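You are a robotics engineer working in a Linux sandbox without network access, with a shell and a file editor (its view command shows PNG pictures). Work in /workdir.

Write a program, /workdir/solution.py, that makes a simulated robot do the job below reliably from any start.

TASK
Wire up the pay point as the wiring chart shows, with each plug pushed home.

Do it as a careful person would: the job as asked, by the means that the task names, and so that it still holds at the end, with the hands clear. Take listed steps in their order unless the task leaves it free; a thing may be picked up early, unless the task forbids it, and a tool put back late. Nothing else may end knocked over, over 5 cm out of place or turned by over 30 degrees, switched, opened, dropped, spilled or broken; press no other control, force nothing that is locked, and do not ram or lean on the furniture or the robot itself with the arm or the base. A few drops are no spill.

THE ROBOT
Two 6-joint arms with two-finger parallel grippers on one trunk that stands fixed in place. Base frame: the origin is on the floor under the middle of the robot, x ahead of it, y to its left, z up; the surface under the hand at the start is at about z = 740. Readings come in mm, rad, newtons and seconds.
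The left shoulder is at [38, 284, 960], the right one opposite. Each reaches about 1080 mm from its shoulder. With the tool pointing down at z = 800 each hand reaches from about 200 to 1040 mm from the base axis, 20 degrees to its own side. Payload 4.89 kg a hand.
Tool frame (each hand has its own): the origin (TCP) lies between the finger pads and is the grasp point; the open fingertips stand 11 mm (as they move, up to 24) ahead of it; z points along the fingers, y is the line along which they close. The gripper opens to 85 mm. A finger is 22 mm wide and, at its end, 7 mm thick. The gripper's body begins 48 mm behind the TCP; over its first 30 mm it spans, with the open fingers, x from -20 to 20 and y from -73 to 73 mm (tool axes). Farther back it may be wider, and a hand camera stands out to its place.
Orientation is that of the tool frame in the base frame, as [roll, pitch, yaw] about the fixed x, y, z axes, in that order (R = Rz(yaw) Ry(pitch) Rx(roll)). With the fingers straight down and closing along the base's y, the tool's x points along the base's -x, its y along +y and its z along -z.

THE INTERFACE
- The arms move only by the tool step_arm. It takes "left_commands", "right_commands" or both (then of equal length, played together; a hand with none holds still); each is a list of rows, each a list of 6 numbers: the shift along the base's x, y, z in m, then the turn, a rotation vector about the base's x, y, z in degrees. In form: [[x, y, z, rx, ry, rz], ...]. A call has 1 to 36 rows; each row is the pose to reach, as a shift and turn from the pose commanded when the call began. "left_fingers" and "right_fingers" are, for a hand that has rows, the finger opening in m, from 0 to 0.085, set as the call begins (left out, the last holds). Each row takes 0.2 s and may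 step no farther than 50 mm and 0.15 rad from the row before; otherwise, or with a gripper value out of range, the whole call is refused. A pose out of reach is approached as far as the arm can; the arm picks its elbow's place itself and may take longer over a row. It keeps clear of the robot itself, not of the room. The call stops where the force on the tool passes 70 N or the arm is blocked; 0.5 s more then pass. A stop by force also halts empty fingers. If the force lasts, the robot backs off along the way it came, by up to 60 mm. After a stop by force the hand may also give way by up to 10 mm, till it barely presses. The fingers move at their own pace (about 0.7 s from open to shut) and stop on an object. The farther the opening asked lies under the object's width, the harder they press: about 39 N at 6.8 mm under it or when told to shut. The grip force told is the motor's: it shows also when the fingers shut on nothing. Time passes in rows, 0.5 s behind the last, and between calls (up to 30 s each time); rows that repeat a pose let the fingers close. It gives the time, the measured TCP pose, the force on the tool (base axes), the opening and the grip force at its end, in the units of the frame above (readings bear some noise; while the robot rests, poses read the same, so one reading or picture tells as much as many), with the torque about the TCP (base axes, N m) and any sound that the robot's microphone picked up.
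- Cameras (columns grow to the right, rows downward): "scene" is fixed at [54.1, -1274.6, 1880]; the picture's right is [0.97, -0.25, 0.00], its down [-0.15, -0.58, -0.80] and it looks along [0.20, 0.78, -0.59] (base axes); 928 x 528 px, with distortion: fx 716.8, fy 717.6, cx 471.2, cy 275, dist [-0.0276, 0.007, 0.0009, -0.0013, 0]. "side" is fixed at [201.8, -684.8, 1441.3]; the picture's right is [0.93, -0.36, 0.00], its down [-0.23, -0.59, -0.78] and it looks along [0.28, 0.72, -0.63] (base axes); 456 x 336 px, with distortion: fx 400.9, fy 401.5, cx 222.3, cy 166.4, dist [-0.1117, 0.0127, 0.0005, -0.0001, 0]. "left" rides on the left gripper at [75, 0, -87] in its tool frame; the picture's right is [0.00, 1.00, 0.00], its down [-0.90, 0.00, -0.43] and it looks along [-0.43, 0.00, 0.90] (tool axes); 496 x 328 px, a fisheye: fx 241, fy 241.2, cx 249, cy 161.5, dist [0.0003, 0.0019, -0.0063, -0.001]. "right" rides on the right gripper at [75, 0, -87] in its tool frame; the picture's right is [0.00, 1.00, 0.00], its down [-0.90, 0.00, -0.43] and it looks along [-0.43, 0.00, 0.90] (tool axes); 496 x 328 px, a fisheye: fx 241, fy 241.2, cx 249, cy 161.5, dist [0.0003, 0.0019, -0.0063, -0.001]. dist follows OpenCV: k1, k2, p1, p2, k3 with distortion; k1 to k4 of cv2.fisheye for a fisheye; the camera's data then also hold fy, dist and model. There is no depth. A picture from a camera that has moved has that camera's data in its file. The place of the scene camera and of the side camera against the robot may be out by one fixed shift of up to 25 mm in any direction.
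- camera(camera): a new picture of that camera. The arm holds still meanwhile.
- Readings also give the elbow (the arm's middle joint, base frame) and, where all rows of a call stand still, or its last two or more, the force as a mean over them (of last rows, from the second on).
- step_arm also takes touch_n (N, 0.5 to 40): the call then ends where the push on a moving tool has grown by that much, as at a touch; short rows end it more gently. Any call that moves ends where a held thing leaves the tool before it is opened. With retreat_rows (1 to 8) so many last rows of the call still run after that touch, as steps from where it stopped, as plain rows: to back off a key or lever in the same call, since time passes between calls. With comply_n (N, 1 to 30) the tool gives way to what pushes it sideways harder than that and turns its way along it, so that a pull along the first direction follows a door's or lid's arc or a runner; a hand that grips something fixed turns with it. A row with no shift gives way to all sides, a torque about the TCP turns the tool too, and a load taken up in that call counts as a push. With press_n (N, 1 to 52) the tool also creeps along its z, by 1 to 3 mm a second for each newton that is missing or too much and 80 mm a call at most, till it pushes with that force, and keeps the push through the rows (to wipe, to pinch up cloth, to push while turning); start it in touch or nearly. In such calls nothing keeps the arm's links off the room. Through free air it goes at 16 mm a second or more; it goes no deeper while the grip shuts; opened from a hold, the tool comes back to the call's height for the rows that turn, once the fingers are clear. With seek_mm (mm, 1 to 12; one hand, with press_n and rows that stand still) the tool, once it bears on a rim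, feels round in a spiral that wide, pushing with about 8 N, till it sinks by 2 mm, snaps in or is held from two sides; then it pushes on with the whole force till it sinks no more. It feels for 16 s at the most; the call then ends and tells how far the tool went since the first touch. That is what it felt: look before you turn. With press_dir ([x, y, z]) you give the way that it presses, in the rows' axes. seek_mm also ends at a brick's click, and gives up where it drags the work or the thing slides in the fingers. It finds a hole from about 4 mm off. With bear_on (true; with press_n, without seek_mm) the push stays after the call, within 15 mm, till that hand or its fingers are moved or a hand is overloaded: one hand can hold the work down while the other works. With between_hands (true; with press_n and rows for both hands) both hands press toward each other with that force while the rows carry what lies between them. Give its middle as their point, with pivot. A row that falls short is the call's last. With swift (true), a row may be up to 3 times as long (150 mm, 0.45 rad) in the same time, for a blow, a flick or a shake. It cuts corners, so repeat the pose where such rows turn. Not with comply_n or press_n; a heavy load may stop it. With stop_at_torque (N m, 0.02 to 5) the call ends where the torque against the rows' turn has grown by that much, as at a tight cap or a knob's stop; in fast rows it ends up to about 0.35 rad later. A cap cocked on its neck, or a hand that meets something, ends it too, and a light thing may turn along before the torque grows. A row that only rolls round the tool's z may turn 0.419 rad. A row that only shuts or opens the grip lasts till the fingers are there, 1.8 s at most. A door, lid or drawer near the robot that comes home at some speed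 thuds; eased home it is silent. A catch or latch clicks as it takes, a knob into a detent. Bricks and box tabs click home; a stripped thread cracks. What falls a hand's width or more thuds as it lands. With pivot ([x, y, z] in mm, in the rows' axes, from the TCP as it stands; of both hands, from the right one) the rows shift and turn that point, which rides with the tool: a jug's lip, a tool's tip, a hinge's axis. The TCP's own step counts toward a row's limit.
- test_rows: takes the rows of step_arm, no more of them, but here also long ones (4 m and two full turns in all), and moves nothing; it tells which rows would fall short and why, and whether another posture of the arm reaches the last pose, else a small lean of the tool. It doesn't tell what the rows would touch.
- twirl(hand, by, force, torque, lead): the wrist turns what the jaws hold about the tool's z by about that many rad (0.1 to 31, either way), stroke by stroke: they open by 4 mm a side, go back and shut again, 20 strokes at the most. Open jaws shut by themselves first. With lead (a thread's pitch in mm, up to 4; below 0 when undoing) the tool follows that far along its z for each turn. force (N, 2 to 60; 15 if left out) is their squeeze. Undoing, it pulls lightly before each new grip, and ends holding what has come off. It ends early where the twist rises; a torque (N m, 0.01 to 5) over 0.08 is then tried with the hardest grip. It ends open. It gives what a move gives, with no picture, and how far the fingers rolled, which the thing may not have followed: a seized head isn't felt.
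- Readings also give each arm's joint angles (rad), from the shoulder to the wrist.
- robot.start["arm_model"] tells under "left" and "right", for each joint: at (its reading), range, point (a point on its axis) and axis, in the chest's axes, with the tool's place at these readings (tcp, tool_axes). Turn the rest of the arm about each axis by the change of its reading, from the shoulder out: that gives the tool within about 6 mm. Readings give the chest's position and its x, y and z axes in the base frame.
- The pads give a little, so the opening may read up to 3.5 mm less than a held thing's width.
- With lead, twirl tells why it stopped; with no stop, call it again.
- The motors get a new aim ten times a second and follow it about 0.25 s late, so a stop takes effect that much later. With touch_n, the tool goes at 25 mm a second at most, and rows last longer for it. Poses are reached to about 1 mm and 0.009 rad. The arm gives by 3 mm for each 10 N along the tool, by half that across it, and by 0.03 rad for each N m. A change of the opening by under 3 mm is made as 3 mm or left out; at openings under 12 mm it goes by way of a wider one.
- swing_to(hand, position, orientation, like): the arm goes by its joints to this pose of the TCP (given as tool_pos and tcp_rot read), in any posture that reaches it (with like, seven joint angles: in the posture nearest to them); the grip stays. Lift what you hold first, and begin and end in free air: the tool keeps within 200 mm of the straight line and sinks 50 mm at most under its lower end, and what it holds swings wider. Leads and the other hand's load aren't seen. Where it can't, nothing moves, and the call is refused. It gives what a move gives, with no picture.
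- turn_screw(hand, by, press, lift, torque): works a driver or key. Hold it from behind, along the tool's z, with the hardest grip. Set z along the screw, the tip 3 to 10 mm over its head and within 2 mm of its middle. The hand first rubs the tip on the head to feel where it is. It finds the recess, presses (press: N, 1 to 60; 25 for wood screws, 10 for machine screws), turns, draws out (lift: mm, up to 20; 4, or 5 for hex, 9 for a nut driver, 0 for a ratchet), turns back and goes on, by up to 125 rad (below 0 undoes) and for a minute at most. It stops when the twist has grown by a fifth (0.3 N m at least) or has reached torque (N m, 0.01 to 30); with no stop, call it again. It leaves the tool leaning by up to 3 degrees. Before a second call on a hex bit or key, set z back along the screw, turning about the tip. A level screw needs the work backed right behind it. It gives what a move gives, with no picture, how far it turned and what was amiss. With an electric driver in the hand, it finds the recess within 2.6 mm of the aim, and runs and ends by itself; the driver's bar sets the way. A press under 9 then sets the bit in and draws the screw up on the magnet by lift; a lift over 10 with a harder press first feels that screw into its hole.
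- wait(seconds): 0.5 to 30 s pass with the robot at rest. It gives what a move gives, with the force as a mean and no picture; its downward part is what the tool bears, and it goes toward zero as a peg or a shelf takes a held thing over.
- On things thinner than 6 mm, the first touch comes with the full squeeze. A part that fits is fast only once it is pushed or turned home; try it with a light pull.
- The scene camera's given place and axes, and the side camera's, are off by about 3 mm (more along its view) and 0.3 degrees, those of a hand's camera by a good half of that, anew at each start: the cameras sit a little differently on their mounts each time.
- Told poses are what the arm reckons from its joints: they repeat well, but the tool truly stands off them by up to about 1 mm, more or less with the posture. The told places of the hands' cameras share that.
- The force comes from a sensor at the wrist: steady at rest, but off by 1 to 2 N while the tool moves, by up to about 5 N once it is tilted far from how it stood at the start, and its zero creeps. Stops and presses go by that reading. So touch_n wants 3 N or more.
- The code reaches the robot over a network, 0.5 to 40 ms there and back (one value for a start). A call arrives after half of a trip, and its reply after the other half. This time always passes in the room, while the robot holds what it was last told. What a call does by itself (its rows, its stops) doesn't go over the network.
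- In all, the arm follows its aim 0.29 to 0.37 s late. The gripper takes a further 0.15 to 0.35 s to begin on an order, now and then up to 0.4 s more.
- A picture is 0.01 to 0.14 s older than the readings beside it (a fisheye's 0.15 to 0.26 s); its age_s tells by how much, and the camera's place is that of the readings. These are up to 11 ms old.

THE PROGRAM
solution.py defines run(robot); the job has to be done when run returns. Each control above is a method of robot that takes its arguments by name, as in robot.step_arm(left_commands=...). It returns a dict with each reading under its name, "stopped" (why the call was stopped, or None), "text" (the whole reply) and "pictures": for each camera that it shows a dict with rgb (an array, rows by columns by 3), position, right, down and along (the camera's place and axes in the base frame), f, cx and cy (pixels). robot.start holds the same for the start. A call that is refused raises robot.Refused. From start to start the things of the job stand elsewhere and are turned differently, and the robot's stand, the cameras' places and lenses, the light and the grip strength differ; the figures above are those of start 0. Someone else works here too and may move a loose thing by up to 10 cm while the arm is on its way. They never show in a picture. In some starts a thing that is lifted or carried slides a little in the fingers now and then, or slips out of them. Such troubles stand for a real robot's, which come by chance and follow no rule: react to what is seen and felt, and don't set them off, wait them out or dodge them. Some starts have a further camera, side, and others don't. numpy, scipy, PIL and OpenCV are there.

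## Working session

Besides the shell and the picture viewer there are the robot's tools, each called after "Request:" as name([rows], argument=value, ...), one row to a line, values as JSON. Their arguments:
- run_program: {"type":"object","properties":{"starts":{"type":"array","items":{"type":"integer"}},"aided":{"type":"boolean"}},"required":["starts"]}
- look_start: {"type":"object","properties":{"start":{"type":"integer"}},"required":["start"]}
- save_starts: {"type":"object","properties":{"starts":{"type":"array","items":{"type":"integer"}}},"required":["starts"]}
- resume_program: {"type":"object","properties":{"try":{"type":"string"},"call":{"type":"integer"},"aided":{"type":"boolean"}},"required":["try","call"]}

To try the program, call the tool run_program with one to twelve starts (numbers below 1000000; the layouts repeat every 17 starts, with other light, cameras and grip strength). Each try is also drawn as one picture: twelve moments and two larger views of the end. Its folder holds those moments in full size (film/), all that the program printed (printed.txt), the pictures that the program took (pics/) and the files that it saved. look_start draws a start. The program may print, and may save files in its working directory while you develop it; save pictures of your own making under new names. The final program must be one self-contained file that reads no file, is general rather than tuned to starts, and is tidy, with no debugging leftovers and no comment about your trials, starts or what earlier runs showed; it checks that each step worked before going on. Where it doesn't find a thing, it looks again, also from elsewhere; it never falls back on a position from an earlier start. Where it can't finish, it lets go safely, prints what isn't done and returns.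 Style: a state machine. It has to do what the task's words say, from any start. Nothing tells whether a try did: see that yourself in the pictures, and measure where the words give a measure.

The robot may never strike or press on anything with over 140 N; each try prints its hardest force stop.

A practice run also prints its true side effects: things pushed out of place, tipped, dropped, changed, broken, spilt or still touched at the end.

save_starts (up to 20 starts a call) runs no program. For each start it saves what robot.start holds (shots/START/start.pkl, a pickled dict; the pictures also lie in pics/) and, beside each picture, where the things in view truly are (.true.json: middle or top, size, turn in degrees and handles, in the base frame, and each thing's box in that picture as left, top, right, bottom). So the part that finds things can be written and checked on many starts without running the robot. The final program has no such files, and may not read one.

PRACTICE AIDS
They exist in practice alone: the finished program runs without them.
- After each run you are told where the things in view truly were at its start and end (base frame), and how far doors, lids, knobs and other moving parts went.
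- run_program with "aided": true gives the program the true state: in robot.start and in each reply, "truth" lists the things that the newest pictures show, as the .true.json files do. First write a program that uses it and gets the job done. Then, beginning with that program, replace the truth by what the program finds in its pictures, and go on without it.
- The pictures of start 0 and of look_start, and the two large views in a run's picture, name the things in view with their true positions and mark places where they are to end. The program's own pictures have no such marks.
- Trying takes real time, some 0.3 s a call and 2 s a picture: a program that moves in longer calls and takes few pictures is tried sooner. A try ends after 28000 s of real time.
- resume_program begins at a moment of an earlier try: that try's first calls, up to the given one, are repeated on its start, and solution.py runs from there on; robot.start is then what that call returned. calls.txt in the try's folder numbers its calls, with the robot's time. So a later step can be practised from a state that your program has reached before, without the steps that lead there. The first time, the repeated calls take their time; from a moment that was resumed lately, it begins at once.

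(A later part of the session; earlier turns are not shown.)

```bash
cd /workdir && cat src/p4.py src/p5.py
```

```text
# ---------------------------------------------------------------- the hands

@dataclass(frozen=True, eq=False)
class Pose:
    """The middle between the shut fingertips, and how the hand stands.

    Heading is the way that its camera faces, tilt how far the fingers are swung that way.
    """
    tip: np.ndarray
    heading: float = 0.0
    tilt: float = 0.0
    roll: float = 0.0

    @property
    def axes(self):
        return frame(self.heading, self.tilt, self.roll) * [-1, 1, -1]

    @property
    def tcp(self):
        return self.tip - FINGERTIP * self.axes[:, 2]

    @property
    def angles(self):
        return np.array([self.heading, self.tilt, self.roll])

    def shifted(self, by):
        return replace(self, tip=self.tip + by)

    @property
    def height(self):
        return self.tip[2] - TABLE

    def at_height(self, height):
        return replace(self, tip=np.r_[self.tip[:2], TABLE + height])

    def on_table(self, opening):
        """The pose moved along the fingers till the lowest corner of their tips is on the table."""
        lowest = np.abs(self.axes[2, :2]) @ [11, opening / 2 + 7]
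        return self.drawn_back((self.height - lowest) / self.axes[2, 2])

    def drawn_back(self, by):
        return self.shifted(-by * self.axes[:, 2])

    def row_to(self, other):
        twist = Rotation.from_matrix(other.axes @ self.axes.T).as_rotvec(degrees=True)
        return [float(value) for value in (*(other.tcp - self.tcp) / 1000, *twist)]


def steps_through(poses, step):
    """The poses from the first on through the others, at most a step or 7.5 degrees apart."""
    steps = []
    for a, b in zip(poses, poses[1:]):
        count = int(np.ceil(max(np.linalg.norm(b.tcp - a.tcp) / step,
                                np.linalg.norm(b.angles - a.angles) / 7.5, 0.5)))
        steps += [Pose(a.tip + (b.tip - a.tip) * share, *(a.angles + (b.angles - a.angles) * share))
                  for share in np.arange(1, count + 1) / count]
    return steps


class Rig:
    """The robot, its newest readings, and the sounds that it has heard."""

    def __init__(self, robot):
        self.robot, self.readings, self.heard = robot, robot.start, Counter()
        self.hands = (Hand(self, "left", 1), Hand(self, "right", -1))

    def step(self, **arguments):
        try:
            self.readings = self.robot.step_arm(**arguments)
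        except self.robot.Refused as refusal:
            raise Trouble(f"a move was refused: {refusal}") from refusal
        for line in self.readings["text"].splitlines():
            if line.startswith("heard"):
                self.heard.update(re.findall(r"snap|pop", line))
        return self.readings["stopped"]

    def move(self, routes, openings=None, step=42.0, settle=2, **options):
        """Leads the hands through their poses together; False if a force stopped them."""
        starts = {hand: hand.pose for hand in routes}
        steps = {hand: steps_through([starts[hand], *poses], step) for hand, poses in routes.items()}
        count = max(map(len, steps.values())) + settle
        for first in range(0, count, 24):
            arguments = dict(options)
            for hand, poses in steps.items():
                part = [poses[min(i, len(poses) - 1)] for i in range(first, min(first + 24, count))]
                arguments[hand.name + "_commands"] = [starts[hand].row_to(pose) for pose in part]
                starts[hand] = part[-1]
                if first == 0 and hand in (openings or {}):
                    arguments[hand.name + "_fingers"] = float(openings[hand]) / 1000
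            if self.step(**arguments):
                return False
        return True


class Hand:
    def __init__(self, rig, name, side):
        self.rig, self.name, self.side, self.lens = rig, name, side, LENS

    def read(self, what):
        return np.array(self.rig.readings[f"{self.name}_{what}"], float)

    @property
    def opening(self):
        return float(self.read("gripper_width"))

    @property
    def pose(self):
        axes = Rotation.from_euler("xyz", self.read("tcp_rot")).as_matrix()
        heading, roll, dip = Rotation.from_matrix(axes * [-1, 1, -1]).as_euler("ZXY", degrees=True)
        joints = np.degrees(self.read("joint angles"))
        wound = self.side * (joints[-1] - joints[0])
        return Pose(self.read("tool_pos") + FINGERTIP * axes[:, 2], wound + wrap(heading - wound),
                    -dip, roll)

    def holds(self, width):
        return -1.8 < self.opening - width < 2.2

    def picture(self):
        return self.rig.robot.camera(camera=self.name)["pictures"][self.name]

    def view(self, picture=None):
        pose = self.pose
        return View(picture or self.picture(), pose.tcp + pose.axes @ self.lens,
                    LENS_AXES @ pose.axes.T)

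    def move(self, *poses, opening=None, **options):
        return self.rig.move({self: poses}, None if opening is None else {self: opening}, **options)

    def go(self, *poses, **options):
        """A move that has to arrive."""
        if not self.move(*poses, **options) or np.linalg.norm(self.pose.tip - poses[-1].tip) > 8:
            raise Trouble(f"the {self.name} hand did not get where it was sent")

    def grip(self, opening):
        self.rig.step(**{self.name + "_commands": [[0.0] * 6] * 2,
                         self.name + "_fingers": float(opening) / 1000})

    def touch(self, pose):
        """Goes slowly toward the pose, till it meets something."""
        self.move(pose, step=2, settle=0, touch_n=4)

    def push(self, line, way, force):
        """Pushes along the line through a pose up to this force, making up for the arm's sag."""
        start = line.shifted(way * ((self.pose.tip - line.tip) @ way))
        loaded = replace(start.shifted(16 * way + 1.1 * Z), tilt=start.tilt + 1.5)
        self.move(start, loaded, loaded.shifted(24 * way), step=2, settle=0, touch_n=force)

    def feel_round(self, way, point):
        """Feels for a hole with the held thing's point, given from the TCP."""
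        self.rig.step(**{self.name + "_commands": [[0.0] * 6] * 5}, press_n=9, seek_mm=4,
                      press_dir=way.tolist(), pivot=point.tolist())

    def sway(self, by, way, force):
        """Keeps up a push while the hand is shifted across it."""
        self.move(self.pose.shifted(by), step=0.75, press_n=force, press_dir=way.tolist())

    def reaches(self, poses):
        start = self.pose
        steps = steps_through([start, *poses], 60)
        chosen = np.unique(np.linspace(0, len(steps) - 1, 36).round().astype(int))
        rows = [start.row_to(steps[i]) for i in chosen]
        try:
            reply = self.rig.robot.test_rows(**{self.name + "_commands": rows})
        except self.rig.robot.Refused:
            return False
        return "fall short" not in reply["text"]



# ---------------------------------------------------------------- room for the hand

HOVER, CARRY, LOOK, TRAVEL = 45.0, 70.0, 85.0, 175.0
GRIP_TILT, GRIP_DEPTH, OVER_CORDS = 12.0, 17.0, 4.3
LEAD_SPAN = 430.0


def hand_outline(opening):
    """Points on the outside of the gripper and its camera, in the tool's axes from the fingertips."""
    half = opening / 2
    sections = ((0, 11, half + 7), (6, 11, half + 13), (30, 11, half + 13), (45, 14, half + 30),
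                (70, 18.5, half * 0.6 + 46), (95, 18.5, 64 + half / 5), (120, 30, 60), (200, 45, 45))
    backs, thick, wide = np.array(sections).T
    back, x, y = np.meshgrid(np.r_[0:100:6, 120, 160, 200], (-1, 0, 1), (-1, 1))
    points = np.stack([x * np.interp(back, backs, thick), y * np.interp(back, backs, wide), -back], -1)
    return np.vstack([points.reshape(-1, 3), *itertools.product((-57, 60, 95), (-24, 24), (-104, -144))])


class Station:
    """The pay point: where it stands, which lead goes where, and the room that it leaves a hand."""

    def __init__(self, front, sockets, depth):
        self.front, self.sockets, self.depth = front, sockets, depth
        self.middle = np.mean([socket.place for socket in sockets if socket.on_hub], 0)

    def place(self, before, aside, height):
        place = self.middle - before * self.front.inward + aside * self.front.left
        return np.r_[place[:2], TABLE + height]

    def empty(self, colour=None):
        return [socket for socket in self.sockets
                if not socket.filled and colour in (None, socket.colour)]

    def filled(self, colour=None):
        return [socket for socket in self.sockets
                if socket.filled and colour in (None, socket.colour)]

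    def seated_plug(self, socket):
        return Plug(socket.colour, socket.shape,
                    socket.place - self.front.inward * socket.shape.length / 2, self.front.heading)

    def seat_pose(self, socket, plug, pose):
        """Where the hand stands when the plug, taken off the table at this pose, is home."""
        reach = (plug.along(plug.shape.length / 2) - pose.tip) @ frame(pose.heading, plug.pitch)
        tip = socket.place - self.front.inward * reach[0] - Z * reach[2]
        return Pose(tip, self.front.heading, pose.tilt - plug.pitch)

    def room(self, pose, opening):
        """The least gap between the hand and the devices, their plank and the plugs in them."""
        points = pose.tip + hand_outline(opening) @ pose.axes.T
        distance, height = self.front.distance(points), points[:, 2] - TABLE
        over_hub = np.abs((points - self.middle) @ self.front.left) < 110
        gaps = [np.maximum(distance, height - np.where(over_hub, HUB_HEIGHT, DEVICE_HEIGHT)),
                np.maximum(distance + 34, height - SIGN_HEIGHT), np.maximum(distance - 6, height - 12)]
        for socket in self.filled():
            local = np.abs((points - socket.place) @ frame(self.front.heading))
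            gaps.append((local - [48, 9, 8]).max(1))
        return np.min(gaps)

    def way_is_clear(self, poses, opening):
        return all(self.room(pose, opening) > 2 for pose in steps_through(poses, 12))

    def within(self, pose, nearest, farthest=np.inf):
        """The pose, shifted to lie between these distances from the devices."""
        distance = self.front.distance(pose.tip)
        return pose.shifted(self.front.inward * (distance - np.clip(distance, nearest, farthest)))

    def rake_pose(self, plug):
        """Where shut fingertips stand to draw a plug away from the devices; None without room."""
        pose = Pose(plug.centre + (plug.shape.width / 2 + 12) * self.front.inward, self.front.heading, 20)
        pose = self.within(pose, 18).at_height(6)
        return pose if self.way_is_clear([pose.drawn_back(HOVER), pose.drawn_back(8)], 0) else None

    def free_route(self, start, end, opening):
        """Poses that lead an empty hand to the end, over whatever lies or stands between."""
        if min(start.height, end.height) >= CARRY and self.way_is_clear([start, end], opening):
            return [end]
        for height in (LOOK, TRAVEL):
            route = [start.at_height(max(height, start.height)), end.at_height(max(height, end.height))]
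            if self.way_is_clear(route, opening):
                break
        return route + [end]

    def carry_route(self, start, end):
        """Poses that lead a plug to the end, along a lane that is clear of the plugs in place."""
        route = []
        if self.front.distance(start.tip) < 80:
            route = [start.at_height(max(start.height, 15))]
            route.append(self.within(route[0], 80))
        route.append((route or [start])[-1].at_height(CARRY))
        for lane in (90, 130, 170, 210):
            ends = [self.within(replace(pose, roll=0.0).at_height(CARRY), lane, self.depth - 70)
                    for pose in (route[-1], end)]
            if self.way_is_clear(ends, FLAT.width):
                break
        return route + ends + [end]


# ---------------------------------------------------------------- loose plugs

def loose_plugs(views, station, colour):
    """The likely plugs of a lead that lie on the table, best first."""
    shape, plugs = station.empty(colour)[0].shape, []
    seated = [station.seated_plug(socket).along(-8) for socket in station.filled(colour)]
    depth = station.depth + 20
    for view in views:
        for plug in spot_plugs(view, colour, shape, station.place(depth / 2, 0, 0), depth, 1240):
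            sight = unit(plug.centre - view.origin)
            if station.front.distance(plug.centre) < station.depth and all(
                    np.linalg.norm(np.cross(sight, place - view.origin)) > 22 for place in seated):
                plugs.append(plug)
    kept = []
    for plug in sorted(plugs, key=lambda plug: -plug.score):
        if not any(other.takes_up(plug.centre) for other in kept):
            kept.append(plug)
    return kept


def hidden_plugs(views, station, colour):
    """Stand-ins for plugs where a cord runs out of sight, over the table's edge or the plank."""
    shape, front, plugs = station.empty(colour)[0].shape, station.front, []
    for before, onto_table in ((station.depth - 15, front.heading), (45, front.heading + 180)):
        places = np.array([[station.place(before, aside, CORD_RADIUS) for aside in range(-600, 600)]])
        labels, count = ndimage.label(clutter(views, places, [colour]))
        for number in range(1, count + 1):
            place = places[labels == number].mean(0)
            heading = cord_heading(views, colour, place, onto_table, 80)
            if heading is not None and all(np.linalg.norm(socket.place - place) > 85
                                           for socket in station.filled(colour)):
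                centre = place - bearing(heading) * (shape.length / 2 + 3)
                plugs.append(Plug(colour, shape, centre, wrap(heading + 180)))
    return plugs


def is_covered(views, plug, colours):
    """Whether another lead of these colours lies on or close beside the plug's body."""
    places = table_patch(plug.centre, 60, 60, CORD_RADIUS)
    near = np.abs((places - plug.centre) @ plug.axes)[..., :2] < [12, 16]
    others = [colour for colour in colours if colour != plug.colour]
    return clutter(views, places, others, plug)[near.all(-1)].sum() > 6


def free_place(views, station, plug, others, used):
    """A bare spot for the plug near where it is, from which its cord misses the other plugs."""
    places = table_patch(station.place(station.depth / 2, 0, 0), station.depth, 640, CORD_RADIUS)
    bare = ndimage.distance_transform_edt(~clutter(views, places)) * MAP_STEP
    before = station.front.distance(places)

    def away_from(place):
        return np.linalg.norm((places - place)[..., :2], axis=-1)

    cost = np.maximum(38 - bare, 0) / 5 + away_from(plug.centre) / 80
    cost += np.maximum(np.abs(places[..., 1]) - 170, 0) / 30 + np.maximum(95 - before, 0) / 40
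    cost += 100 * ((before < 70) | (before > station.depth - 85))
    cost += sum(2.0 * (away_from(place) < 40) for place in used)
    for other in others:
        ahead, aside, _ = np.moveaxis((places - other.centre) @ frame(plug.heading), -1, 0)
        cost += 1.5 * ((ahead > 0) & (ahead < 140) & (np.abs(aside) < 28))
    for socket in station.filled():
        cost += 5 * (away_from(socket.place) < 95)
        cost += np.maximum(away_from(socket.place) - LEAD_SPAN, 0) / 10 * (socket.colour == plug.colour)
    return places[np.unravel_index(cost.argmin(), cost.shape)]


# ---------------------------------------------------------------- grips

@dataclass(frozen=True, eq=False)
class Grip:
    """A way to take up a plug, by its body or its cord; a ready one also serves to plug it in."""
    pose: Pose
    opening: float
    on_body: bool = True
    over_cords: bool = False    # the fingertips stay above cords that lie on the table
    ready: bool = False
    back_out: np.ndarray = field(default_factory=lambda: np.zeros(3))
    cost: float = 0.0


def grip_sites(plug, trail):
    """Place, heading, thickness and cost of each site on the plug's body and on its cord."""
    shape, sites = plug.shape, []
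    if plug.score > 0:
        sites = [(plug.along(shape.length / 2 - GRIP_DEPTH + ahead), plug.heading, shape.width,
                  abs(ahead) / 10) for ahead in (0, 3, -3, -6, 9, 15, -12)]
    return sites + [(place, heading, 2 * CORD_RADIUS, 2 + number / 10)
                    for number, (place, heading) in enumerate(trail) if number % 2]


def obstacles(views, plug, trail, heights):
    """The places round a plug where the views agree on a lead at one of these heights.

    The plug itself and its own cord don't count.
    """
    table = table_patch(plug.centre, 380, 380, 0)
    own = np.zeros(table.shape[:2], bool)
    for place, heading in trail:
        own |= (np.abs((table - place) @ frame(heading))[..., :2] < [9, 5.5]).all(-1)
    others = [colour for colour in COLOURS if colour != plug.colour]
    blind = [(stencil(view, plug.parts(), 1) | ~view.usable).astype(np.uint8) for view in views]
    taken = np.zeros_like(own)
    for places in (table + height * Z for height in heights):
        shown = np.array([clutter([view], places, others, plug)
                          | clutter([view], places, [plug.colour], plug) & ~own for view in views])
        unseen = [view.sample(places, 1 - mask) == 0 for view, mask in zip(views, blind)]
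        taken |= (shown | unseen).all(0) & (shown.sum(0) > (min(heights) > 5))
    return table[taken]


def best_opening(taken, place, heading, width):
    """How crowded the table is under the fingers, and the opening for which that holds."""
    along, aside, _ = np.abs((taken - place) @ frame(heading)).T
    return min((tight + np.sum((along < 12.5) & (aside < width / 2 + spare + 8)) / 5, width + 2 * spare)
               for spare, tight in ((8, 0.0), (5.5, 0.3), (3.5, 0.7)))


def hand_poses(station, place, heading, opening, leans):
    """The poses with these tilts and rolls in which the open hand has room at a place."""
    for flip, (tilt, roll) in itertools.product((0, 180), leans):
        pose = Pose(place, wrap(heading + flip), tilt, roll)
        pose = max(pose.on_table(opening), pose.drawn_back(-12), key=lambda pose: pose.height)
        if min(station.room(pose.drawn_back(by), opening) for by in (0, 20, HOVER)) > 1.5:
            yield pose


def grips_for(plug, station, views):
    """The grips for which the hand has room, those for which the fingers find bare table first."""
    trail = follow_cord(views, plug, 150)
    low, high = (taken[station.front.distance(taken) < station.depth - 8] for taken in
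                 (obstacles(views, plug, trail, heights) for heights in ((2, 6, 11, 16), (11, 16))))
    across = low[plug.takes_up(low) & (np.abs((low - plug.centre) @ plug.axes[:, 1]) < 7)]
    ready_tilt = GRIP_TILT + max(plug.pitch, 0)
    sure = plug.shape is not ON_EDGE and plug.score > 0.72 and plug.raised < 10 and abs(plug.pitch) < 16
    grips = []
    for place, heading, width, site_cost in grip_sites(plug, trail):
        on_body = width == plug.shape.width
        covered = np.sum((across - place) @ bearing(heading) > 0) > 5 or plug.score == 0
        back_out = -bearing(heading) * covered * (30 if on_body else 50)
        crowding, opening = best_opening(low, place, heading, width)
        if crowding < 2:
            rolled = list(itertools.product((0, ready_tilt, 24), (6, -6, 12, -12, 17, -17)))
            for leans, spread in (([(0, 0), (ready_tilt, 0), (24, 0)], opening),
                                  (rolled if on_body else rolled[:2], min(opening, width + 11))):
                for pose in hand_poses(station, place, heading, spread, leans):
                    ready = (on_body and sure and site_cost < 0.7 and abs(pose.roll) <= 12
                             and pose.tilt == ready_tilt and abs(wrap(pose.heading - heading)) < 90)
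                    cost = site_cost + crowding + abs(pose.roll) / 12 + pose.tilt / 24
                    grips.append(Grip(pose, spread, on_body, False, ready, back_out, cost))
        if on_body:
            crowding, opening = best_opening(high, place, heading, width)
            cost = site_cost + 0.8 + (crowding if crowding < 2 else 5 + crowding / 5)
            grips += [Grip(pose, opening, True, True, False, back_out, cost)
                      for pose in hand_poses(station, place, heading, opening, [(0, 0)])]
    return sorted(grips, key=lambda grip: grip.cost + abs(grip.pose.heading) / 360)
```

```bash
cd /workdir && cat src/p6.py
```

```text
# ---------------------------------------------------------------- the job

MOST_ROUNDS = 80


class Job:
    """A state machine: each state does one step, checks it and returns the next state."""

    def __init__(self, robot):
        self.rig = Rig(robot)
        self.station = None
        self.overview, self.close_views, self.others = [], [], []
        self.hand = self.plug = self.socket = self.grip = None
        self.taken_at = None    # the hand's pose when it shut; None while it holds nothing
        self.rounds = 0
        self.dismissed = []     # plugs that proved false or out of reach as things lie now
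        self.mishaps = []       # grips that did not work
        self.laid_at = []
        self.retried = []       # sockets whose plugs were tried by hand since the last pick-up

    def run(self):
        state = self.survey
        while state:
            try:
                state = state()
            except Trouble as trouble:
                print("Setback:", trouble)
                self.rounds += 1
                state = self.recover if self.station and self.rounds < MOST_ROUNDS else self.give_up

    # ------------------------------------------------------------ getting about

    def look_both(self, x, ys, height, tilt):
        self.spread([Pose(np.array([x, y, TABLE + height]), 0, tilt) for y in ys])
        return [hand.view() for hand in self.rig.hands]

    def look_over_table(self, before, asides, height):
        places = [self.station.place(before, aside, height) for aside in asides]
        self.spread([Pose(place, self.station.front.heading) for place in places])
        return [TableView(hand.view(), self.station.front) for hand in self.rig.hands]

    def spread(self, poses):
        """Sends both hands to their poses, first one that stands in the other's way."""
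        routes = {}
        for hand, pose in zip(self.rig.hands, poses):
            height = min(pose.height, TRAVEL)
            routes[hand] = [hand.pose.at_height(height), pose] if hand.pose.height < height else [pose]
        for hand, other in zip(self.rig.hands, reversed(poses)):
            if hand.side * (hand.pose.tip[1] - other.tip[1]) < 220:
                hand.go(*routes[hand], opening=None if hand.pose.height < LOOK else FULLY_OPEN)
                routes[hand] = routes[hand][-1:]
        self.rig.move(routes, dict.fromkeys(routes, FULLY_OPEN))
        if any(np.linalg.norm(hand.pose.tip - route[-1].tip) > 8 for hand, route in routes.items()):
            raise Trouble("a hand did not get where it was sent")

    def route_to(self, pose, opening=FULLY_OPEN):
        return self.station.free_route(self.hand.pose, pose, opening)

    def parked(self, hand):
        y = np.clip(self.station.middle[1] + hand.side * 390, -400, 400)
        return Pose(np.array([370, y, TABLE + 340]))

    def hands_near(self, *places):
        return sorted(self.rig.hands, key=lambda hand: -hand.side * sum(place[1] for place in places))

    def work_with(self, hand):
        """Parks the other hand."""
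        self.hand = next(other for other in self.rig.hands if other is not hand)
        parked = self.parked(self.hand)
        if np.linalg.norm(self.hand.pose.tip - parked.tip) > 10:
            self.hand.go(*self.route_to(parked))
        self.hand = hand

    # ------------------------------------------------------------ choosing

    def candidates(self, finder, least):
        """For each lead that is not done, the plugs that the finder sees with at least this score."""
        leads = []
        for colour in filter(self.station.empty, COLOURS):
            plugs = [plug for plug in finder(self.overview, self.station, colour)
                     if plug.score >= least and not any(
                         other.colour == colour and np.linalg.norm(other.centre - plug.centre) < 15
                         for other in self.dismissed)]
            if plugs:
                leads.append(plugs[:len(self.station.empty(colour))])
        return leads

    def lead_cost(self, plugs):
        """A begun lead comes first, then one that no loose lead covers, then one near the devices."""
        station, colour = self.station, plugs[0].colour
        loose = list(filter(station.empty, COLOURS))
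        covered = any(is_covered(self.overview, plug, loose) for plug in plugs)
        nearest = min(station.front.distance(plug.centre) for plug in plugs)
        return 3 * covered - 2 * len(station.filled(colour)) + nearest / 200 - plugs[-1].score

    def plug_cost(self, plug):
        """A free plug comes first, then the one nearer to the devices or to the table's edge."""
        before = self.station.front.distance(plug.centre)
        return (2 * is_covered(self.overview, plug, COLOURS) - 2 * min(plug.score, 1.0)
                - abs(before - self.station.depth / 2) / 50)

    def socket_for(self, plug, plugs):
        """Of a lead's two plugs, the one on the left as they lie goes to the socket on the left."""
        empty = self.station.empty(plug.colour)
        mates = [other for other in plugs if other is not plug]
        if mates:
            return empty[int((mates[0].centre - plug.centre) @ bearing(plug.heading + 90) > 0)]
        return min(empty, key=lambda socket: np.linalg.norm(socket.place - plug.centre))

    def before_socket(self, pose):
        seat = self.station.seat_pose(self.socket, self.plug, pose)
        return seat.shifted(-(self.plug.shape.nose + 22) * self.station.front.inward)

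    def reachable(self, grips):
        """The first of the grips that the hand can take and, if it is a ready one, carry on with."""
        refused = []
        for grip in grips:
            pose = grip.pose
            if any(np.linalg.norm(pose.tip - other.tip) < 20
                   and np.linalg.norm(pose.angles - other.angles) < 5 for other in refused):
                continue
            turned = replace(pose, heading=pose.heading - 360 * np.sign(pose.heading))
            for start in [pose] + [turned] * bool(abs(pose.heading) > 150):
                route = self.route_to(start.drawn_back(HOVER), grip.opening) + [start]
                if grip.ready:
                    route += self.station.carry_route(start, self.before_socket(start))
                if self.hand.reaches(route):
                    return replace(grip, pose=start)
            refused.append(pose)
            if len(refused) == 60:
                break
        return None

    def lift_off(self):
        """The poses that draw the held plug out from under a cord, where there is room for that."""
        start = self.hand.pose
        route = [start.shifted(3 * Z), start.shifted(3 * Z + self.grip.back_out)]
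        if (start.height < 15 and self.grip.back_out.any()
                and self.station.way_is_clear(route, self.hand.opening) and self.hand.reaches(route)):
            return route
        return [start]

    # ------------------------------------------------------------ states

    def survey(self):
        """Finds the devices and their sockets, and reads the chart."""
        for x in (345, 420, 300):
            tops = self.look_both(x, (170, -170), 280, 0)
            front = find_front(tops)
            if front:
                break
        else:
            raise Trouble("the pay point was not found")
        face = front.point[0]
        self.spread([Pose(np.array([face - 20, y, TABLE + 275]), 0, 58) for y in (130, -130)])
        charts, fronts = [], []
        for hand in self.rig.hands:
            picture = hand.picture()
            hand.lens = locate_lens(picture)
            charts.append(hand.view(picture))
        for back, height in ((76, 125), (95, 140), (60, 150)):
            for ys in ((270, -60), (165, -165), (60, -270)):
                fronts += self.look_both(max(face - back, 424), ys, height, 33)
            found = find_sockets(fronts[-6:], front) or find_sockets(fronts, front)
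            if found:
                break
        else:
            raise Trouble("the sockets were not all found")
        front, sockets = found
        hub, devices = split_off_hub(sockets)
        wiring = read_chart(charts, fronts, front, hub, devices)
        for ys in ((230, -70), (70, -230), (150, -150)):
            if not wiring:
                charts += self.look_both(face + 20, ys, 320, 48)
                wiring = read_chart(charts, fronts, front, hub, devices)
        if not wiring:
            raise Trouble("the chart could not be read")
        for number, (socket, (colour, device)) in enumerate(zip(hub, wiring), 1):
            socket.colour = device.colour = colour
            socket.on_hub = True
            socket.name, device.name = f"hub socket {number}", f"the {colour} lead's device"
        depth = table_depth([TableView(top, front) for top in tops], front)
        self.station = Station(front, sockets, depth)
        return self.find

    def find(self):
        """Looks over the table and picks the next plug and its socket."""
        station = self.station
        if self.rig.heard["pop"] or not station.empty():
            return self.inspect
        self.rounds += 1
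        if self.rounds > MOST_ROUNDS:
            return self.give_up
        shift, self.overview = -station.middle[1] / 2, []
        for before, asides, height in ((165, (170, -170), 280), (170, (270, -60), 180),
                                       (170, (60, -270), 180), (50, (170, -170), 220)):
            self.overview += self.look_over_table(before, np.add(asides, shift), height)
            leads = self.candidates(loose_plugs, 0.85)
            if leads:
                break
        leads = leads or self.candidates(hidden_plugs, 0) or self.candidates(loose_plugs, 0)
        if not leads:
            self.dismissed.clear()
            self.rounds += 5
            raise Trouble("no plug was found that can be taken")
        plugs = min(leads, key=self.lead_cost)
        self.plug = min(plugs, key=self.plug_cost)
        self.others = [plug for plug in itertools.chain(*leads) if plug is not self.plug]
        self.socket = self.socket_for(self.plug, plugs)
        self.dismissed.append(self.plug)
        return self.examine

    def examine(self):
        """Looks at the plug closely from three sides."""
        station, plug, front = self.station, self.plug, self.station.front
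        above = Pose(plug.centre + 25 * front.inward, front.heading).at_height(LOOK)
        above = station.within(above, 40, station.depth - 50)
        third = above.shifted(front.inward * (60 if front.distance(above.tip) > 150 else -60))
        for hand in self.hands_near(plug.centre, self.socket.place):
            self.work_with(hand)
            first, second = (above.shifted(aside * hand.side * front.left) for aside in (48, -48))
            if hand.reaches(self.route_to(first) + [second, third]):
                break
        else:
            return self.find
        self.close_views = []
        for pose in (first, second, third):
            hand.go(*self.route_to(pose), opening=FULLY_OPEN)
            self.close_views.append(TableView(hand.view(), front))
        if plug.score == 0:
            return self.choose
        self.plug = plug = measure_plug(self.close_views, plug)
        if plug.score < 0.6:
            return self.find
        for socket in station.empty(plug.colour):
            if np.linalg.norm(station.seated_plug(socket).centre - plug.centre) < 18:
                self.socket = socket
                return self.replug
        return self.choose

    def choose(self):
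        """Picks a hand and a grip, if possible one with which the plug can go straight in."""
        station, plug = self.station, self.plug
        grips = [grip for grip in grips_for(plug, station, self.close_views)
                 if all(np.linalg.norm(grip.pose.tip - other.pose.tip) > 8 for other in self.mishaps)]
        can_rake = plug.score > 0 and station.front.distance(plug.centre) < 45 and station.rake_pose(plug)
        if can_rake:
            grips = [grip for grip in grips if grip.on_body and not self.mishaps]
        for ready in (True, False):
            some = [grip for grip in grips if grip.ready == ready]
            for hand in sorted(self.rig.hands, key=lambda hand: hand is not self.hand) if some else ():
                self.work_with(hand)
                self.grip = self.reachable(some)
                if self.grip:
                    return self.grasp
        self.mishaps.clear()
        return self.rake if can_rake else self.find

    def rake(self):
        """Draws a plug that lies too near the devices for a grip out with the shut fingertips."""
        front, pose = self.station.front, self.station.rake_pose(self.plug)
        self.work_with(self.hands_near(self.plug.centre)[0])
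        hand = self.hand
        hand.go(*self.route_to(pose.drawn_back(HOVER), 0), opening=0, step=30)
        hand.move(pose.drawn_back(-6), step=4, settle=0, touch_n=4)
        hand.move(hand.pose.shifted(-26 * front.inward), step=2, press_n=5, press_dir=[0, 0, -1])
        hand.move(hand.pose.drawn_back(HOVER), step=12)
        self.mishaps.clear()
        self.dismissed.clear()
        return self.find

    def grasp(self):
        """Feels down to the table on both sides of the plug or its cord, and shuts the fingers."""
        hand, grip, plug = self.hand, self.grip, self.plug
        self.dismissed.pop()
        hand.go(*self.route_to(grip.pose.drawn_back(HOVER), grip.opening), opening=grip.opening, step=30)
        if grip.on_body:
            seen = fit_plug([TableView(hand.view(), self.station.front)], plug)
            if seen.score < 0.4 or np.linalg.norm(seen.centre - plug.centre) > 5:
                raise Trouble(f"the {plug.colour} plug is no longer where it was seen")
        self.mishaps.append(grip)
        self.retried.clear()
        if hand.move(grip.pose.drawn_back(7), step=5, touch_n=5):
            hand.touch(grip.pose.shifted(-7 * Z))
        short = hand.pose.height - grip.pose.height
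        if short > (4.5 if grip.on_body else 2.5):
            raise Trouble(f"a finger met something beside the {plug.colour} plug")
        if grip.on_body and abs(grip.pose.roll) > 6:
            hand.grip(plug.shape.width + 3.5)
            hand.touch(hand.pose.shifted(-7 * Z))
        elif grip.on_body:
            hand.move(hand.pose.at_height(max(hand.pose.height + 1.5, OVER_CORDS * grip.over_cords)))
        hand.grip(0)
        shape = self.socket.shape
        if not (hand.holds(shape.width) or hand.holds(shape.height) if grip.on_body
                else 1 < hand.opening < 9):
            raise Trouble(f"the fingers shut to {hand.opening:.0f} mm at the {plug.colour} plug")
        self.taken_at = hand.pose
        self.mishaps.clear()
        self.dismissed.clear()
        return self.carry if grip.ready and short < 2 and hand.holds(shape.width) else self.lay_down

    def carry(self):
        """Brings the plug before its socket."""
        hand, route = self.hand, self.lift_off()
        route += self.station.carry_route(route[-1], self.before_socket(self.taken_at))
        arrived = hand.move(*route, step=20, touch_n=10)
        if not hand.holds(self.plug.shape.width):
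            raise Trouble(f"the {self.plug.colour} plug slipped in the fingers")
        if not arrived:
            raise Trouble(f"the {self.plug.colour} lead was held back on its way")
        return self.insert

    def insert(self):
        """Pushes the plug in until it snaps, feeling for the socket if it doesn't go at once."""
        hand, socket, front = self.hand, self.socket, self.station.front
        seat = self.station.seat_pose(socket, self.plug, self.taken_at)
        point = socket.place + socket.shape.nose * front.inward - seat.tcp
        for _, place, _ in spot_sockets(hand.view(), front, socket.place, 8, 8, [socket.shape])[:1]:
            seat = seat.shifted(front.left * ((place - socket.place) @ front.left))
        heard, way = self.rig.heard, front.inward
        heard["snap"] = 0
        hand.move(seat.shifted(-(socket.shape.nose + 6) * way), step=5, touch_n=5)
        hand.touch(seat.shifted(12 * way))
        touched = hand.pose
        hand.push(seat, way, 30)
        if not heard["snap"] and (hand.pose.tip - touched.tip) @ way < 2:
            hand.feel_round(way, point)
            hand.push(hand.pose, way, 30)
        first = Z if hand.pose.height < seat.height - 2 else -Z
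        for by in (3, 3, -3, -3, -3, -3, 3, 3):
            if not heard["snap"]:
                hand.sway(by * first, way, 28)
        if not heard["snap"]:
            hand.push(hand.pose, way, 40)
        if not heard["snap"]:
            hand.move(hand.pose.shifted(-35 * way), step=4)
            raise Trouble(f"the {socket.colour} plug did not go into {socket.name}")
        socket.filled = True
        return self.release

    def release(self):
        """Lets go and draws the hand back."""
        hand = self.hand
        self.taken_at = None
        hand.grip(hand.opening + 10)
        hand.move(hand.pose.drawn_back(55), step=12)
        return self.find

    def lay_down(self):
        """Lays the held plug on a bare spot, from where it can be taken anew."""
        hand, station, plug = self.hand, self.station, self.plug
        start, route = hand.pose, self.lift_off()
        reach = (plug.centre - self.taken_at.tip) @ frame(self.taken_at.heading)
        plug = replace(plug, centre=start.tip + frame(start.heading) @ reach)
        self.laid_at.append(plug.centre)
        place = free_place(self.overview, station, plug, self.others, self.laid_at[-4:])
        self.laid_at.append(place)
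        facing = wrap(plug.heading + start.heading - self.taken_at.heading)
        heading = start.heading + np.clip(facing, -100, 100) - facing
        roll = 50 * (-1) ** self.rounds
        rolls = (roll, -roll, 0) if plug.shape.flat and hand.holds(ON_EDGE.width) else (0,)
        for heading, roll in itertools.product((heading, start.heading), rolls):
            end = Pose(place - frame(heading) @ reach, heading, start.tilt, roll).at_height(25)
            onward = station.carry_route(route[-1], end)
            if station.room(end.at_height(5), FLAT.width + 10) > 3 and hand.reaches(route + onward):
                hand.move(*route, *onward, step=20, touch_n=10)
                break
        down = hand.pose.at_height(hand.pose.on_table(hand.opening + 10).height + 2)
        if hand.opening > 1 and hand.pose.height > down.height and station.way_is_clear(
                [hand.pose, down], hand.opening):
            hand.move(down, step=3, touch_n=4)
        return self.release

    def recover(self):
        """After a setback: lays down what is held, or lets go, and begins the round anew."""
        if self.taken_at and self.hand.opening > 1:
            return self.lay_down
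        self.taken_at = None
        for hand in self.rig.hands:
            if hand.pose.height < LOOK - 5:
                hand.grip(max(hand.opening, min(hand.opening + 8, 25)))
                hand.move(hand.pose.drawn_back(HOVER), step=12)
        return self.find

    def inspect(self):
        """Looks down on the plugs in their sockets; a doubt or a pop has one tried by hand."""
        station, front = self.station, self.station.front
        views = [view for asides in ((250, -70), (70, -250))
                 for view in self.look_over_table(-45, asides, 200)]

        def gap(socket):
            seated = station.seated_plug(socket)
            view = min(views, key=lambda view: np.linalg.norm(view.origin - socket.place))
            seen = fit_plug([view], seated)
            return np.linalg.norm(seated.centre - seen.centre) if seen.score > 0.5 else np.inf

        gaps = {socket: gap(socket) for socket in station.filled() if socket not in self.retried}
        if gaps and (self.rig.heard["pop"] or max(gaps.values()) > 5):
            self.socket = max(gaps, key=gaps.get)
            return self.replug
        self.rig.heard["pop"] = 0
        return self.find if station.empty() else self.finish

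    def replug(self):
        """Takes the plug at a socket, if one is there, and draws it back to push it in anew."""
        station, socket, heard = self.station, self.socket, self.rig.heard
        self.retried.append(socket)
        self.plug = plug = station.seated_plug(socket)
        pose = Pose(plug.along(plug.shape.length / 2 - GRIP_DEPTH - 3) - 5 * Z, plug.heading, GRIP_TILT)
        self.grip = grip = Grip(pose, plug.shape.width + 14)
        self.work_with(self.hands_near(socket.place)[0])
        hand, socket.filled = self.hand, False
        hand.go(*self.route_to(pose.drawn_back(HOVER), grip.opening), opening=grip.opening, step=30)
        hand.move(pose, step=5, touch_n=4)
        hand.grip(0)
        if hand.holds(plug.shape.width):
            self.taken_at = hand.pose
            hand.move(self.before_socket(hand.pose), step=3)
            socket.filled = not hand.holds(plug.shape.width)
        heard["pop"] = max(heard["pop"] - (not socket.filled), 0)
        return self.insert if hand.holds(plug.shape.width) else self.release

    def finish(self):
        self.spread([self.parked(hand) for hand in self.rig.hands])
        print("All leads are plugged in as the chart shows.")

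    def give_up(self):
        """Lets go, takes the hands away and tells what is left to do."""
        try:
            if self.taken_at and self.hand.opening > 1:
                self.lay_down()
                self.release()
            if self.station:
                self.spread([self.parked(hand) for hand in self.rig.hands])
        except Trouble as trouble:
            print("Setback:", trouble)
        missing = [socket.name for socket in self.station.empty()] if self.station else ["any socket"]
        print("Not done: no plug in", ", ".join(missing))


def run(robot):
    Job(robot).run()
```

```bash
cd /workdir && cat src/dev.py src/stress.py; cat sq.py sm.py; cat rd.sh ov.py ex.py ed.py; ls runs
```

```text
# ======== development wrapper
import pickle as _pk, time as _t, builtins as _b, traceback as _tb
_log=open('log.txt','w'); _shots=[]; _T0=_t.time()
np.set_printoptions(suppress=True,linewidth=200,precision=1)
def L(*a): _b.print(*a,file=_log,flush=True)
def S(*a): L('>>',*a)
def I(v): return '('+','.join('%d'%round(float(x)) for x in v)+')'
def F(v): return '('+','.join('%.1f'%float(x) for x in v)+')'
def print(*a): S('PRINT',*a); _b.print(*a)
class _Spy:
    def __init__(s,r): s.r=r; s.start=r.start; s.Refused=r.Refused; s.last=r.start; s.n=0; s.state=''; s.job=None; s.truth=[]; s.tests=0; s.stage=[]
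    def camera(s,camera):
        o=s.r.camera(camera=camera); s.n+=1; p=dict(o['pictures'][camera]); j=s.job
        p.update(cam=camera,tag=s.state,n=s.n,truth=o.get('truth'),read={k:v for k,v in s.last.items() if k not in('pictures','text','truth')},lens=[h.lens for h in j.rig.hands if h.name==camera][0],
                 colour=j.plug and j.plug.colour, plug=j.plug and (j.plug.centre,j.plug.heading,j.plug.pitch,j.plug.roll), front=j.station and (j.station.front.point,j.station.front.heading,j.station.depth),
                 socks=j.station and [(k.place,k.colour,k.filled,k.on_hub) for k in j.station.sockets], taken=j.taken_at and (j.taken_at.tip,*j.taken_at.angles))
        _shots.append(p); s.truth=o.get('truth') or []; L('   #%d pic[%d]'%(s.n,len(_shots)-1),camera); return o
    def test_rows(s,**k):
        o=s.r.test_rows(**k); s.n+=1
        if 'fall short' in o['text']: s.tests+=1; L('   test:',o['text'][:200].replace('\n',' / '))
        return o
    def step_arm(s,**k):
        t=_t.time(); o=s.r.step_arm(**k); s.n+=1; s.last=o; j=s.job; s.truth=o.get('truth') or s.truth
        hs=[h for h in('left','right') if h+'_commands' in k]; h=hs[0]
        txt=' / '.join(l[:90] for l in o['text'].split('\n') if l and not l.startswith(('t:','left_','right_','chest','left joints','right joints')))
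        R=Rotation.from_euler('xyz',o[h+'_tcp_rot']).as_matrix(); tip=np.array(o[h+'_tool_pos'])+FINGERTIP*R[:,2]; e=Rotation.from_matrix(R*[-1,1,-1]).as_euler('ZXY',degrees=True)[[0,2,1]]*[1,-1,1]
        tr=[]
        if j.plug and o.get('truth') and len(hs)==1:
            tr=[(t['centre'],t['yaw'],t['tilt']) for t in o['truth'] if t['name']==j.plug.colour+' plug' and np.linalg.norm(t['centre']-tip)<(30 if j.grip and j.grip.on_body else 150)]
        L('   #%d t%.0f r%.1f'%(s.n,o['t'],_t.time()-t),'both' if len(hs)>1 else h[0],len(k[h+'_commands']),tip,e,'F',np.array(o[h+'_force']).round(),'w',o[h+'_gripper_width'],*tr,txt)
        heard=[l for l in o['text'].split('\n') if l.startswith('heard')]
        if s.state=='insert': s.stage.append('%s%s'%(k.get('touch_n') or ('seek' if 'seek_mm' in k else 'SW' if 'press_n' in k else '-'),'*' if heard else ''))
        if heard and (s.state!='insert' or heard!=['heard: snap']): S('HEARD',s.state,'#%d'%s.n,heard)
        if o['stopped'] and 'touch_n' not in k and 'seek_mm' not in k: S('STOP',s.state,'#%d'%s.n,txt[:150])
        return o
def _true(colour,near):
    T=[t for t in _spy.truth if t['name']==colour+' plug']
    return min(T,key=lambda t:np.linalg.norm(t['centre']-near)) if T else None
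def _err(p):
    mid=p.along((p.shape.nose-BOOT)/2); t=_true(p.colour,mid)
    if not t: return ''
    return 'err'+F((mid-t['centre'])@frame(p.heading))+' %.0f pitch%d'%((p.heading-t['yaw'])%180-90,t['tilt']-90)
_fit=fit_plug
def fit_plug(views,plug,free=False):
    p=_fit(views,plug,free); L('   fit',len(views),free,p.colour,p.centre,np.array([p.heading,p.pitch,p.roll]),'%.2f'%p.score,_err(p))
    if _spy.state=='inspect': _spy.stage.append('%s%.1f/%.2f'%(p.colour[0],(p.centre-plug.centre)[0],p.score))
    return p
def run(robot):
    global _spy
    _spy=_Spy(robot); job=Job(_spy); _spy.job=job
    def report(name,nxt,n0):
        p,g,h=job.plug,job.grip,job.hand
        if name=='survey' and job.station: S('station',F(job.station.middle),'%.2f'%job.station.front.heading,job.station.depth)
        if name=='find' and nxt=='examine': S('\n#%d t%.0f'%(n0,_spy.last['t']),p.colour,I([*p.centre[:2],p.heading]),'%.1f'%p.score,'->hub' if job.socket.on_hub else '->dev','views%d'%len(job.overview) if len(job.overview)>2 else '')
        if name=='examine': S('%.2f'%p.score,'EDGE' if p.shape is ON_EDGE else '','' if abs(p.raised)+abs(p.pitch)<.5 else 'RAISED'+F([p.raised,p.pitch]),_err(p) if nxt=='choose' else 'DISMISS')
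        if name=='choose': S(*([h.name[0].upper(),'ready' if g.ready else 'HIGH' if g.over_cords else 'BODY' if g.on_body else 'PINCH','d%d'%np.linalg.norm((p.along(p.shape.length/2)-g.pose.tip)[:2]),'o%d'%g.opening,I(g.pose.angles),'c%.1f'%g.cost,'back' if g.back_out.any() else ''] if nxt=='grasp' else ['NOGRIP']),'tests%d'%_spy.tests if _spy.tests else '')
        if name=='grasp': S('w%.1f'%h.opening,'z%.1f'%h.pose.height)
        if name=='carry' and nxt=='insert':
            t=_true(p.colour,h.pose.tip)
            if t:
                seat=job.station.seat_pose(job.socket,p,job.taken_at); want=job.station.seated_plug(job.socket).along((p.shape.nose-BOOT)/2)+h.pose.tip-seat.tip
                S('inhand'+F(t['centre']-want),'%d,%d'%(t['yaw']%180-90,t['tilt']-90))
        if name in('insert','inspect'): S(name[:3],' '.join(_spy.stage[2*(name=='insert'):]))
        if name=='insert' and _true(p.colour,h.pose.tip): t=_true(p.colour,h.pose.tip); S('z%d,%d'%(t['centre'][2]-782,t['tilt']-90))
        if name in('replug','rake'): S(name.upper(),job.socket.name,'w%.1f'%h.opening)
        if name=='lay_down': S('LAY',I(job.laid_at[-2][:2]),I(job.laid_at[-1][:2]),'at',I([*h.pose.tip[:2],h.pose.height,*h.pose.angles]),'w%.1f'%h.opening)
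    def wrapst(name):
        f=getattr(job,name)
        def g():
            _spy.state=name; _spy.tests=0; _spy.stage=[]; n0=_spy.n; L('==',name,'t%.0f real%.0f'%(_spy.last['t'],_t.time()-_T0)); o=None
            try: o=f(); return o
            finally:
                try: report(name,getattr(o,'state',''),n0)
                except Exception: L('report failed',_tb.format_exc()[-200:])
        g.state=name; setattr(job,name,g)
    for n in 'survey find examine rake choose grasp carry insert release lay_down recover inspect replug finish give_up'.split(): wrapst(n)
    try: job.run()
    except Exception: S(_tb.format_exc()); _b.print(_tb.format_exc()[-600:])
    finally:
        _pk.dump(_shots,open('shots.pkl','wb')); S('\nEND t%.0f real%.0f'%(_spy.last['t'],_t.time()-_T0))

# ---- stress: wrong pitch at some insertions, high grips for some free plugs
_rng=np.random.default_rng()
_seat=Station.seat_pose; _bias={}
def _seat_pose(self,socket,plug,pose):
    seat=_seat(self,socket,plug,pose)
    if _spy.state!='insert' and _spy.state!='carry': return seat
    if id(pose) not in _bias:
        _bias[id(pose)]=(pose,0 if _rng.random()>.3 else -_rng.uniform(8,14) if socket.on_hub else _rng.uniform(7,12))
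        if _bias[id(pose)][1]: S('BIAS%d'%_bias[id(pose)][1])
    e=_bias[id(pose)][1]
    return replace(seat,tilt=seat.tilt+e,tip=seat.tip+Z*(3 if e<0 else 0))
Station.seat_pose=_seat_pose
_grips=grips_for
def grips_for(plug,station,views):
    g=_grips(plug,station,views); h=[x for x in g if x.over_cords and x.cost<2]
    if h and _rng.random()<.15: S('FORCED'); return h
    return g
# one token per round
import sys,glob,re,subprocess
out=subprocess.run(['python','sm.py',sys.argv[1]],capture_output=True,text=True).stdout
for blk in out.split('## ')[1:]:
    L=blk.split('\n'); toks=[]
    for l in L[1:]:
        m=re.match(r'#(\d+) t\d+ (\w)',l)
        if not m:
            if l.strip(): toks.append(l[:200])
            continue
        a='N' if 'NOGRIP' in l else 'D' if 'DISMISS' in l else 'P' if 'PINCH' in l else 'H' if 'HIGH' in l else 'B' if 'BODY' in l else 'R' if ' ready ' in l else ''
        if 'RAISED' in l: a+='^'
        if re.search(r' 0\.0 ->',l): a+='h'
        m2=re.search(r'ins ((?:(?:\d+|seek|WIGGLE|SW|-)\*? ?)+)',l)
        if m2: a='' if a=='R' else a; s=m2.group(1).split(); a+=('+' if len(s)==1 else '+%d'%len(s)) if '*' in m2.group(1) else '!FAIL'
        for k,v in (('finger met','!met'),('shut to','!shut'),('slipped','!slip'),('held back','!held'),('no longer','!moved'),('did not get','!arr'),('pop','!POP'),('thud','!thud'),('REPLUG','!REPLUG'),('EDGE','!edge'),('BIAS-','~-'),('BIAS1','~+'),('BIAS7','~+'),('BIAS8','~+'),('BIAS9','~+'),('FORCED','~F'),('RAKE','!RAKE'),('passed its','!FORCE'),('left the tool','!left'),('no plug was','!none'),('Error','!ERROR'),('Not done','!NOTDONE'),('refused','!refused')):
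            if k in l: a+=v
        toks.append(m.group(2)+a+('' if a=='+' else '#'+m.group(1)))
    print(L[0].split()[0],' '.join(toks))
import sys,glob,re
for d in sorted(glob.glob('/workdir/runs/%s*'%sys.argv[1])):
    try: t=open(d+'/log.txt').read()
    except: print(d,'no log'); continue
    out=''.join((' ' if not m.startswith('\n') else '')+m for m in re.findall(r'^>> (\n?.*(?:\n  (?:File|  [a-z]).*|\n\w+Error.*)*)',t,re.M))
    out=re.sub(' +',' ',out)
    if len(sys.argv)>2:
        out='\n'.join(l for l in out.split('\n') if re.search(r'[A-Z]{3}|seek|Error',l))
    print('##',d.split('/')[-1],out)
#!/bin/bash
# calls lo..hi of a run
./lg.sh $1 400 | awk -v a=$2 -v b=$3 '/^ #[0-9]+ t/{n=substr($1,2)+0} n>=a && n<=b' | grep -vE "^ fit|^ test|^$" | sed -E 's/ t[0-9]+ r[0-9.]+//; s/stops so far[^/]*//; s/real[0-9]+//' | cut -c1-${4:-130}
# overview maps: python ov.py run:lo:hi[:every] ...
from dv import *
import sys
ims=[]
for arg in sys.argv[1:]:
    r,lo,hi,*k=arg.split(':'); SH=shots(r); ov=[s for s in SH if s['tag']=='find']; last=-99; part=[]
    for a,b in zip(ov[::2],ov[1::2]):
        first=a['n']-last>5; last=a['n']
        if not(int(lo)<=a['n']<=int(hi) and first): continue
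        f=a['front'][0]; mid=np.mean([k[0] for k in a['socks'] if k[3]],0)
        P=grid([f[0]+10,mid[1]+400,TABLE+4],-Y*2.1,-X*2.1,380,170)
        A,B=mk(a,a['lens']),mk(b,b['lens'])
        im=np.where((P[...,1]>(A.origin[1]+B.origin[1])/2)[...,None],A.sample(P),B.sample(P))[...,::-1].copy()
        cv2.putText(im,'%s #%d'%(r[9:],a['n']),(4,164),0,.5,(0,255,255),1); part.append(im)
    ims+=part[::int(k[0]) if k else 1]
mont(ims[:20],'v/ov.png',4)
# close views of rounds: python ex.py run:n run:n ...
from dv import *
import sys
ims=[]; C={}
for a in sys.argv[1:]:
    r,n=a.split(':'); SH=C.setdefault(r,None) or shots(r); C[r]=SH
    E=[s for s in SH if s['tag']=='examine' and s['n']>int(n)][:2]
    c=E[0]['plug'][0]; P=grid([c[0]+90,c[1]+90,TABLE+6],-Y*.6,-X*.6,300,300)
    for s in E:
        im=mk(s,s['lens']).sample(P)[...,::-1].copy(); cv2.putText(im,a[4:]+' '+s['colour'],(4,292),0,.45,(0,255,255),1); ims.append(im)
mont(ims,'v/a.png',4)
def sub(f,a,b):
    f='/workdir/src/'+f+'.py'; s=open(f).read(); assert s.count(a)==1,(f,a,s.count(a)); open(f,'w').write(s.replace(a,b))
def between(f,a,b,new):
    f='/workdir/src/'+f+'.py'; s=open(f).read(); i=s.index(a); j=s.index(b,i); open(f,'w').write(s[:i]+new+s[j:])
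002_start0
003_start0
004_start0
005_start0
006_start0
007_start0
008_start0
008_start1
008_start2
009_start10
009_start11
009_start12
009_start13
009_start14
009_start3
009_start4
009_start5
009_start6
009_start7
009_start8
009_start9
010_start15
010_start16
011_start2
012_start2
013_start0
013_start1
013_start2
014_start0
014_start12
014_start15
014_start2
014_start3
014_start5
014_start6
014_start7
015_start0
015_start10
015_start11
015_start12
015_start13
015_start14
015_start16
015_start3
015_start4
015_start6
015_start8
015_start9
016_start16
```

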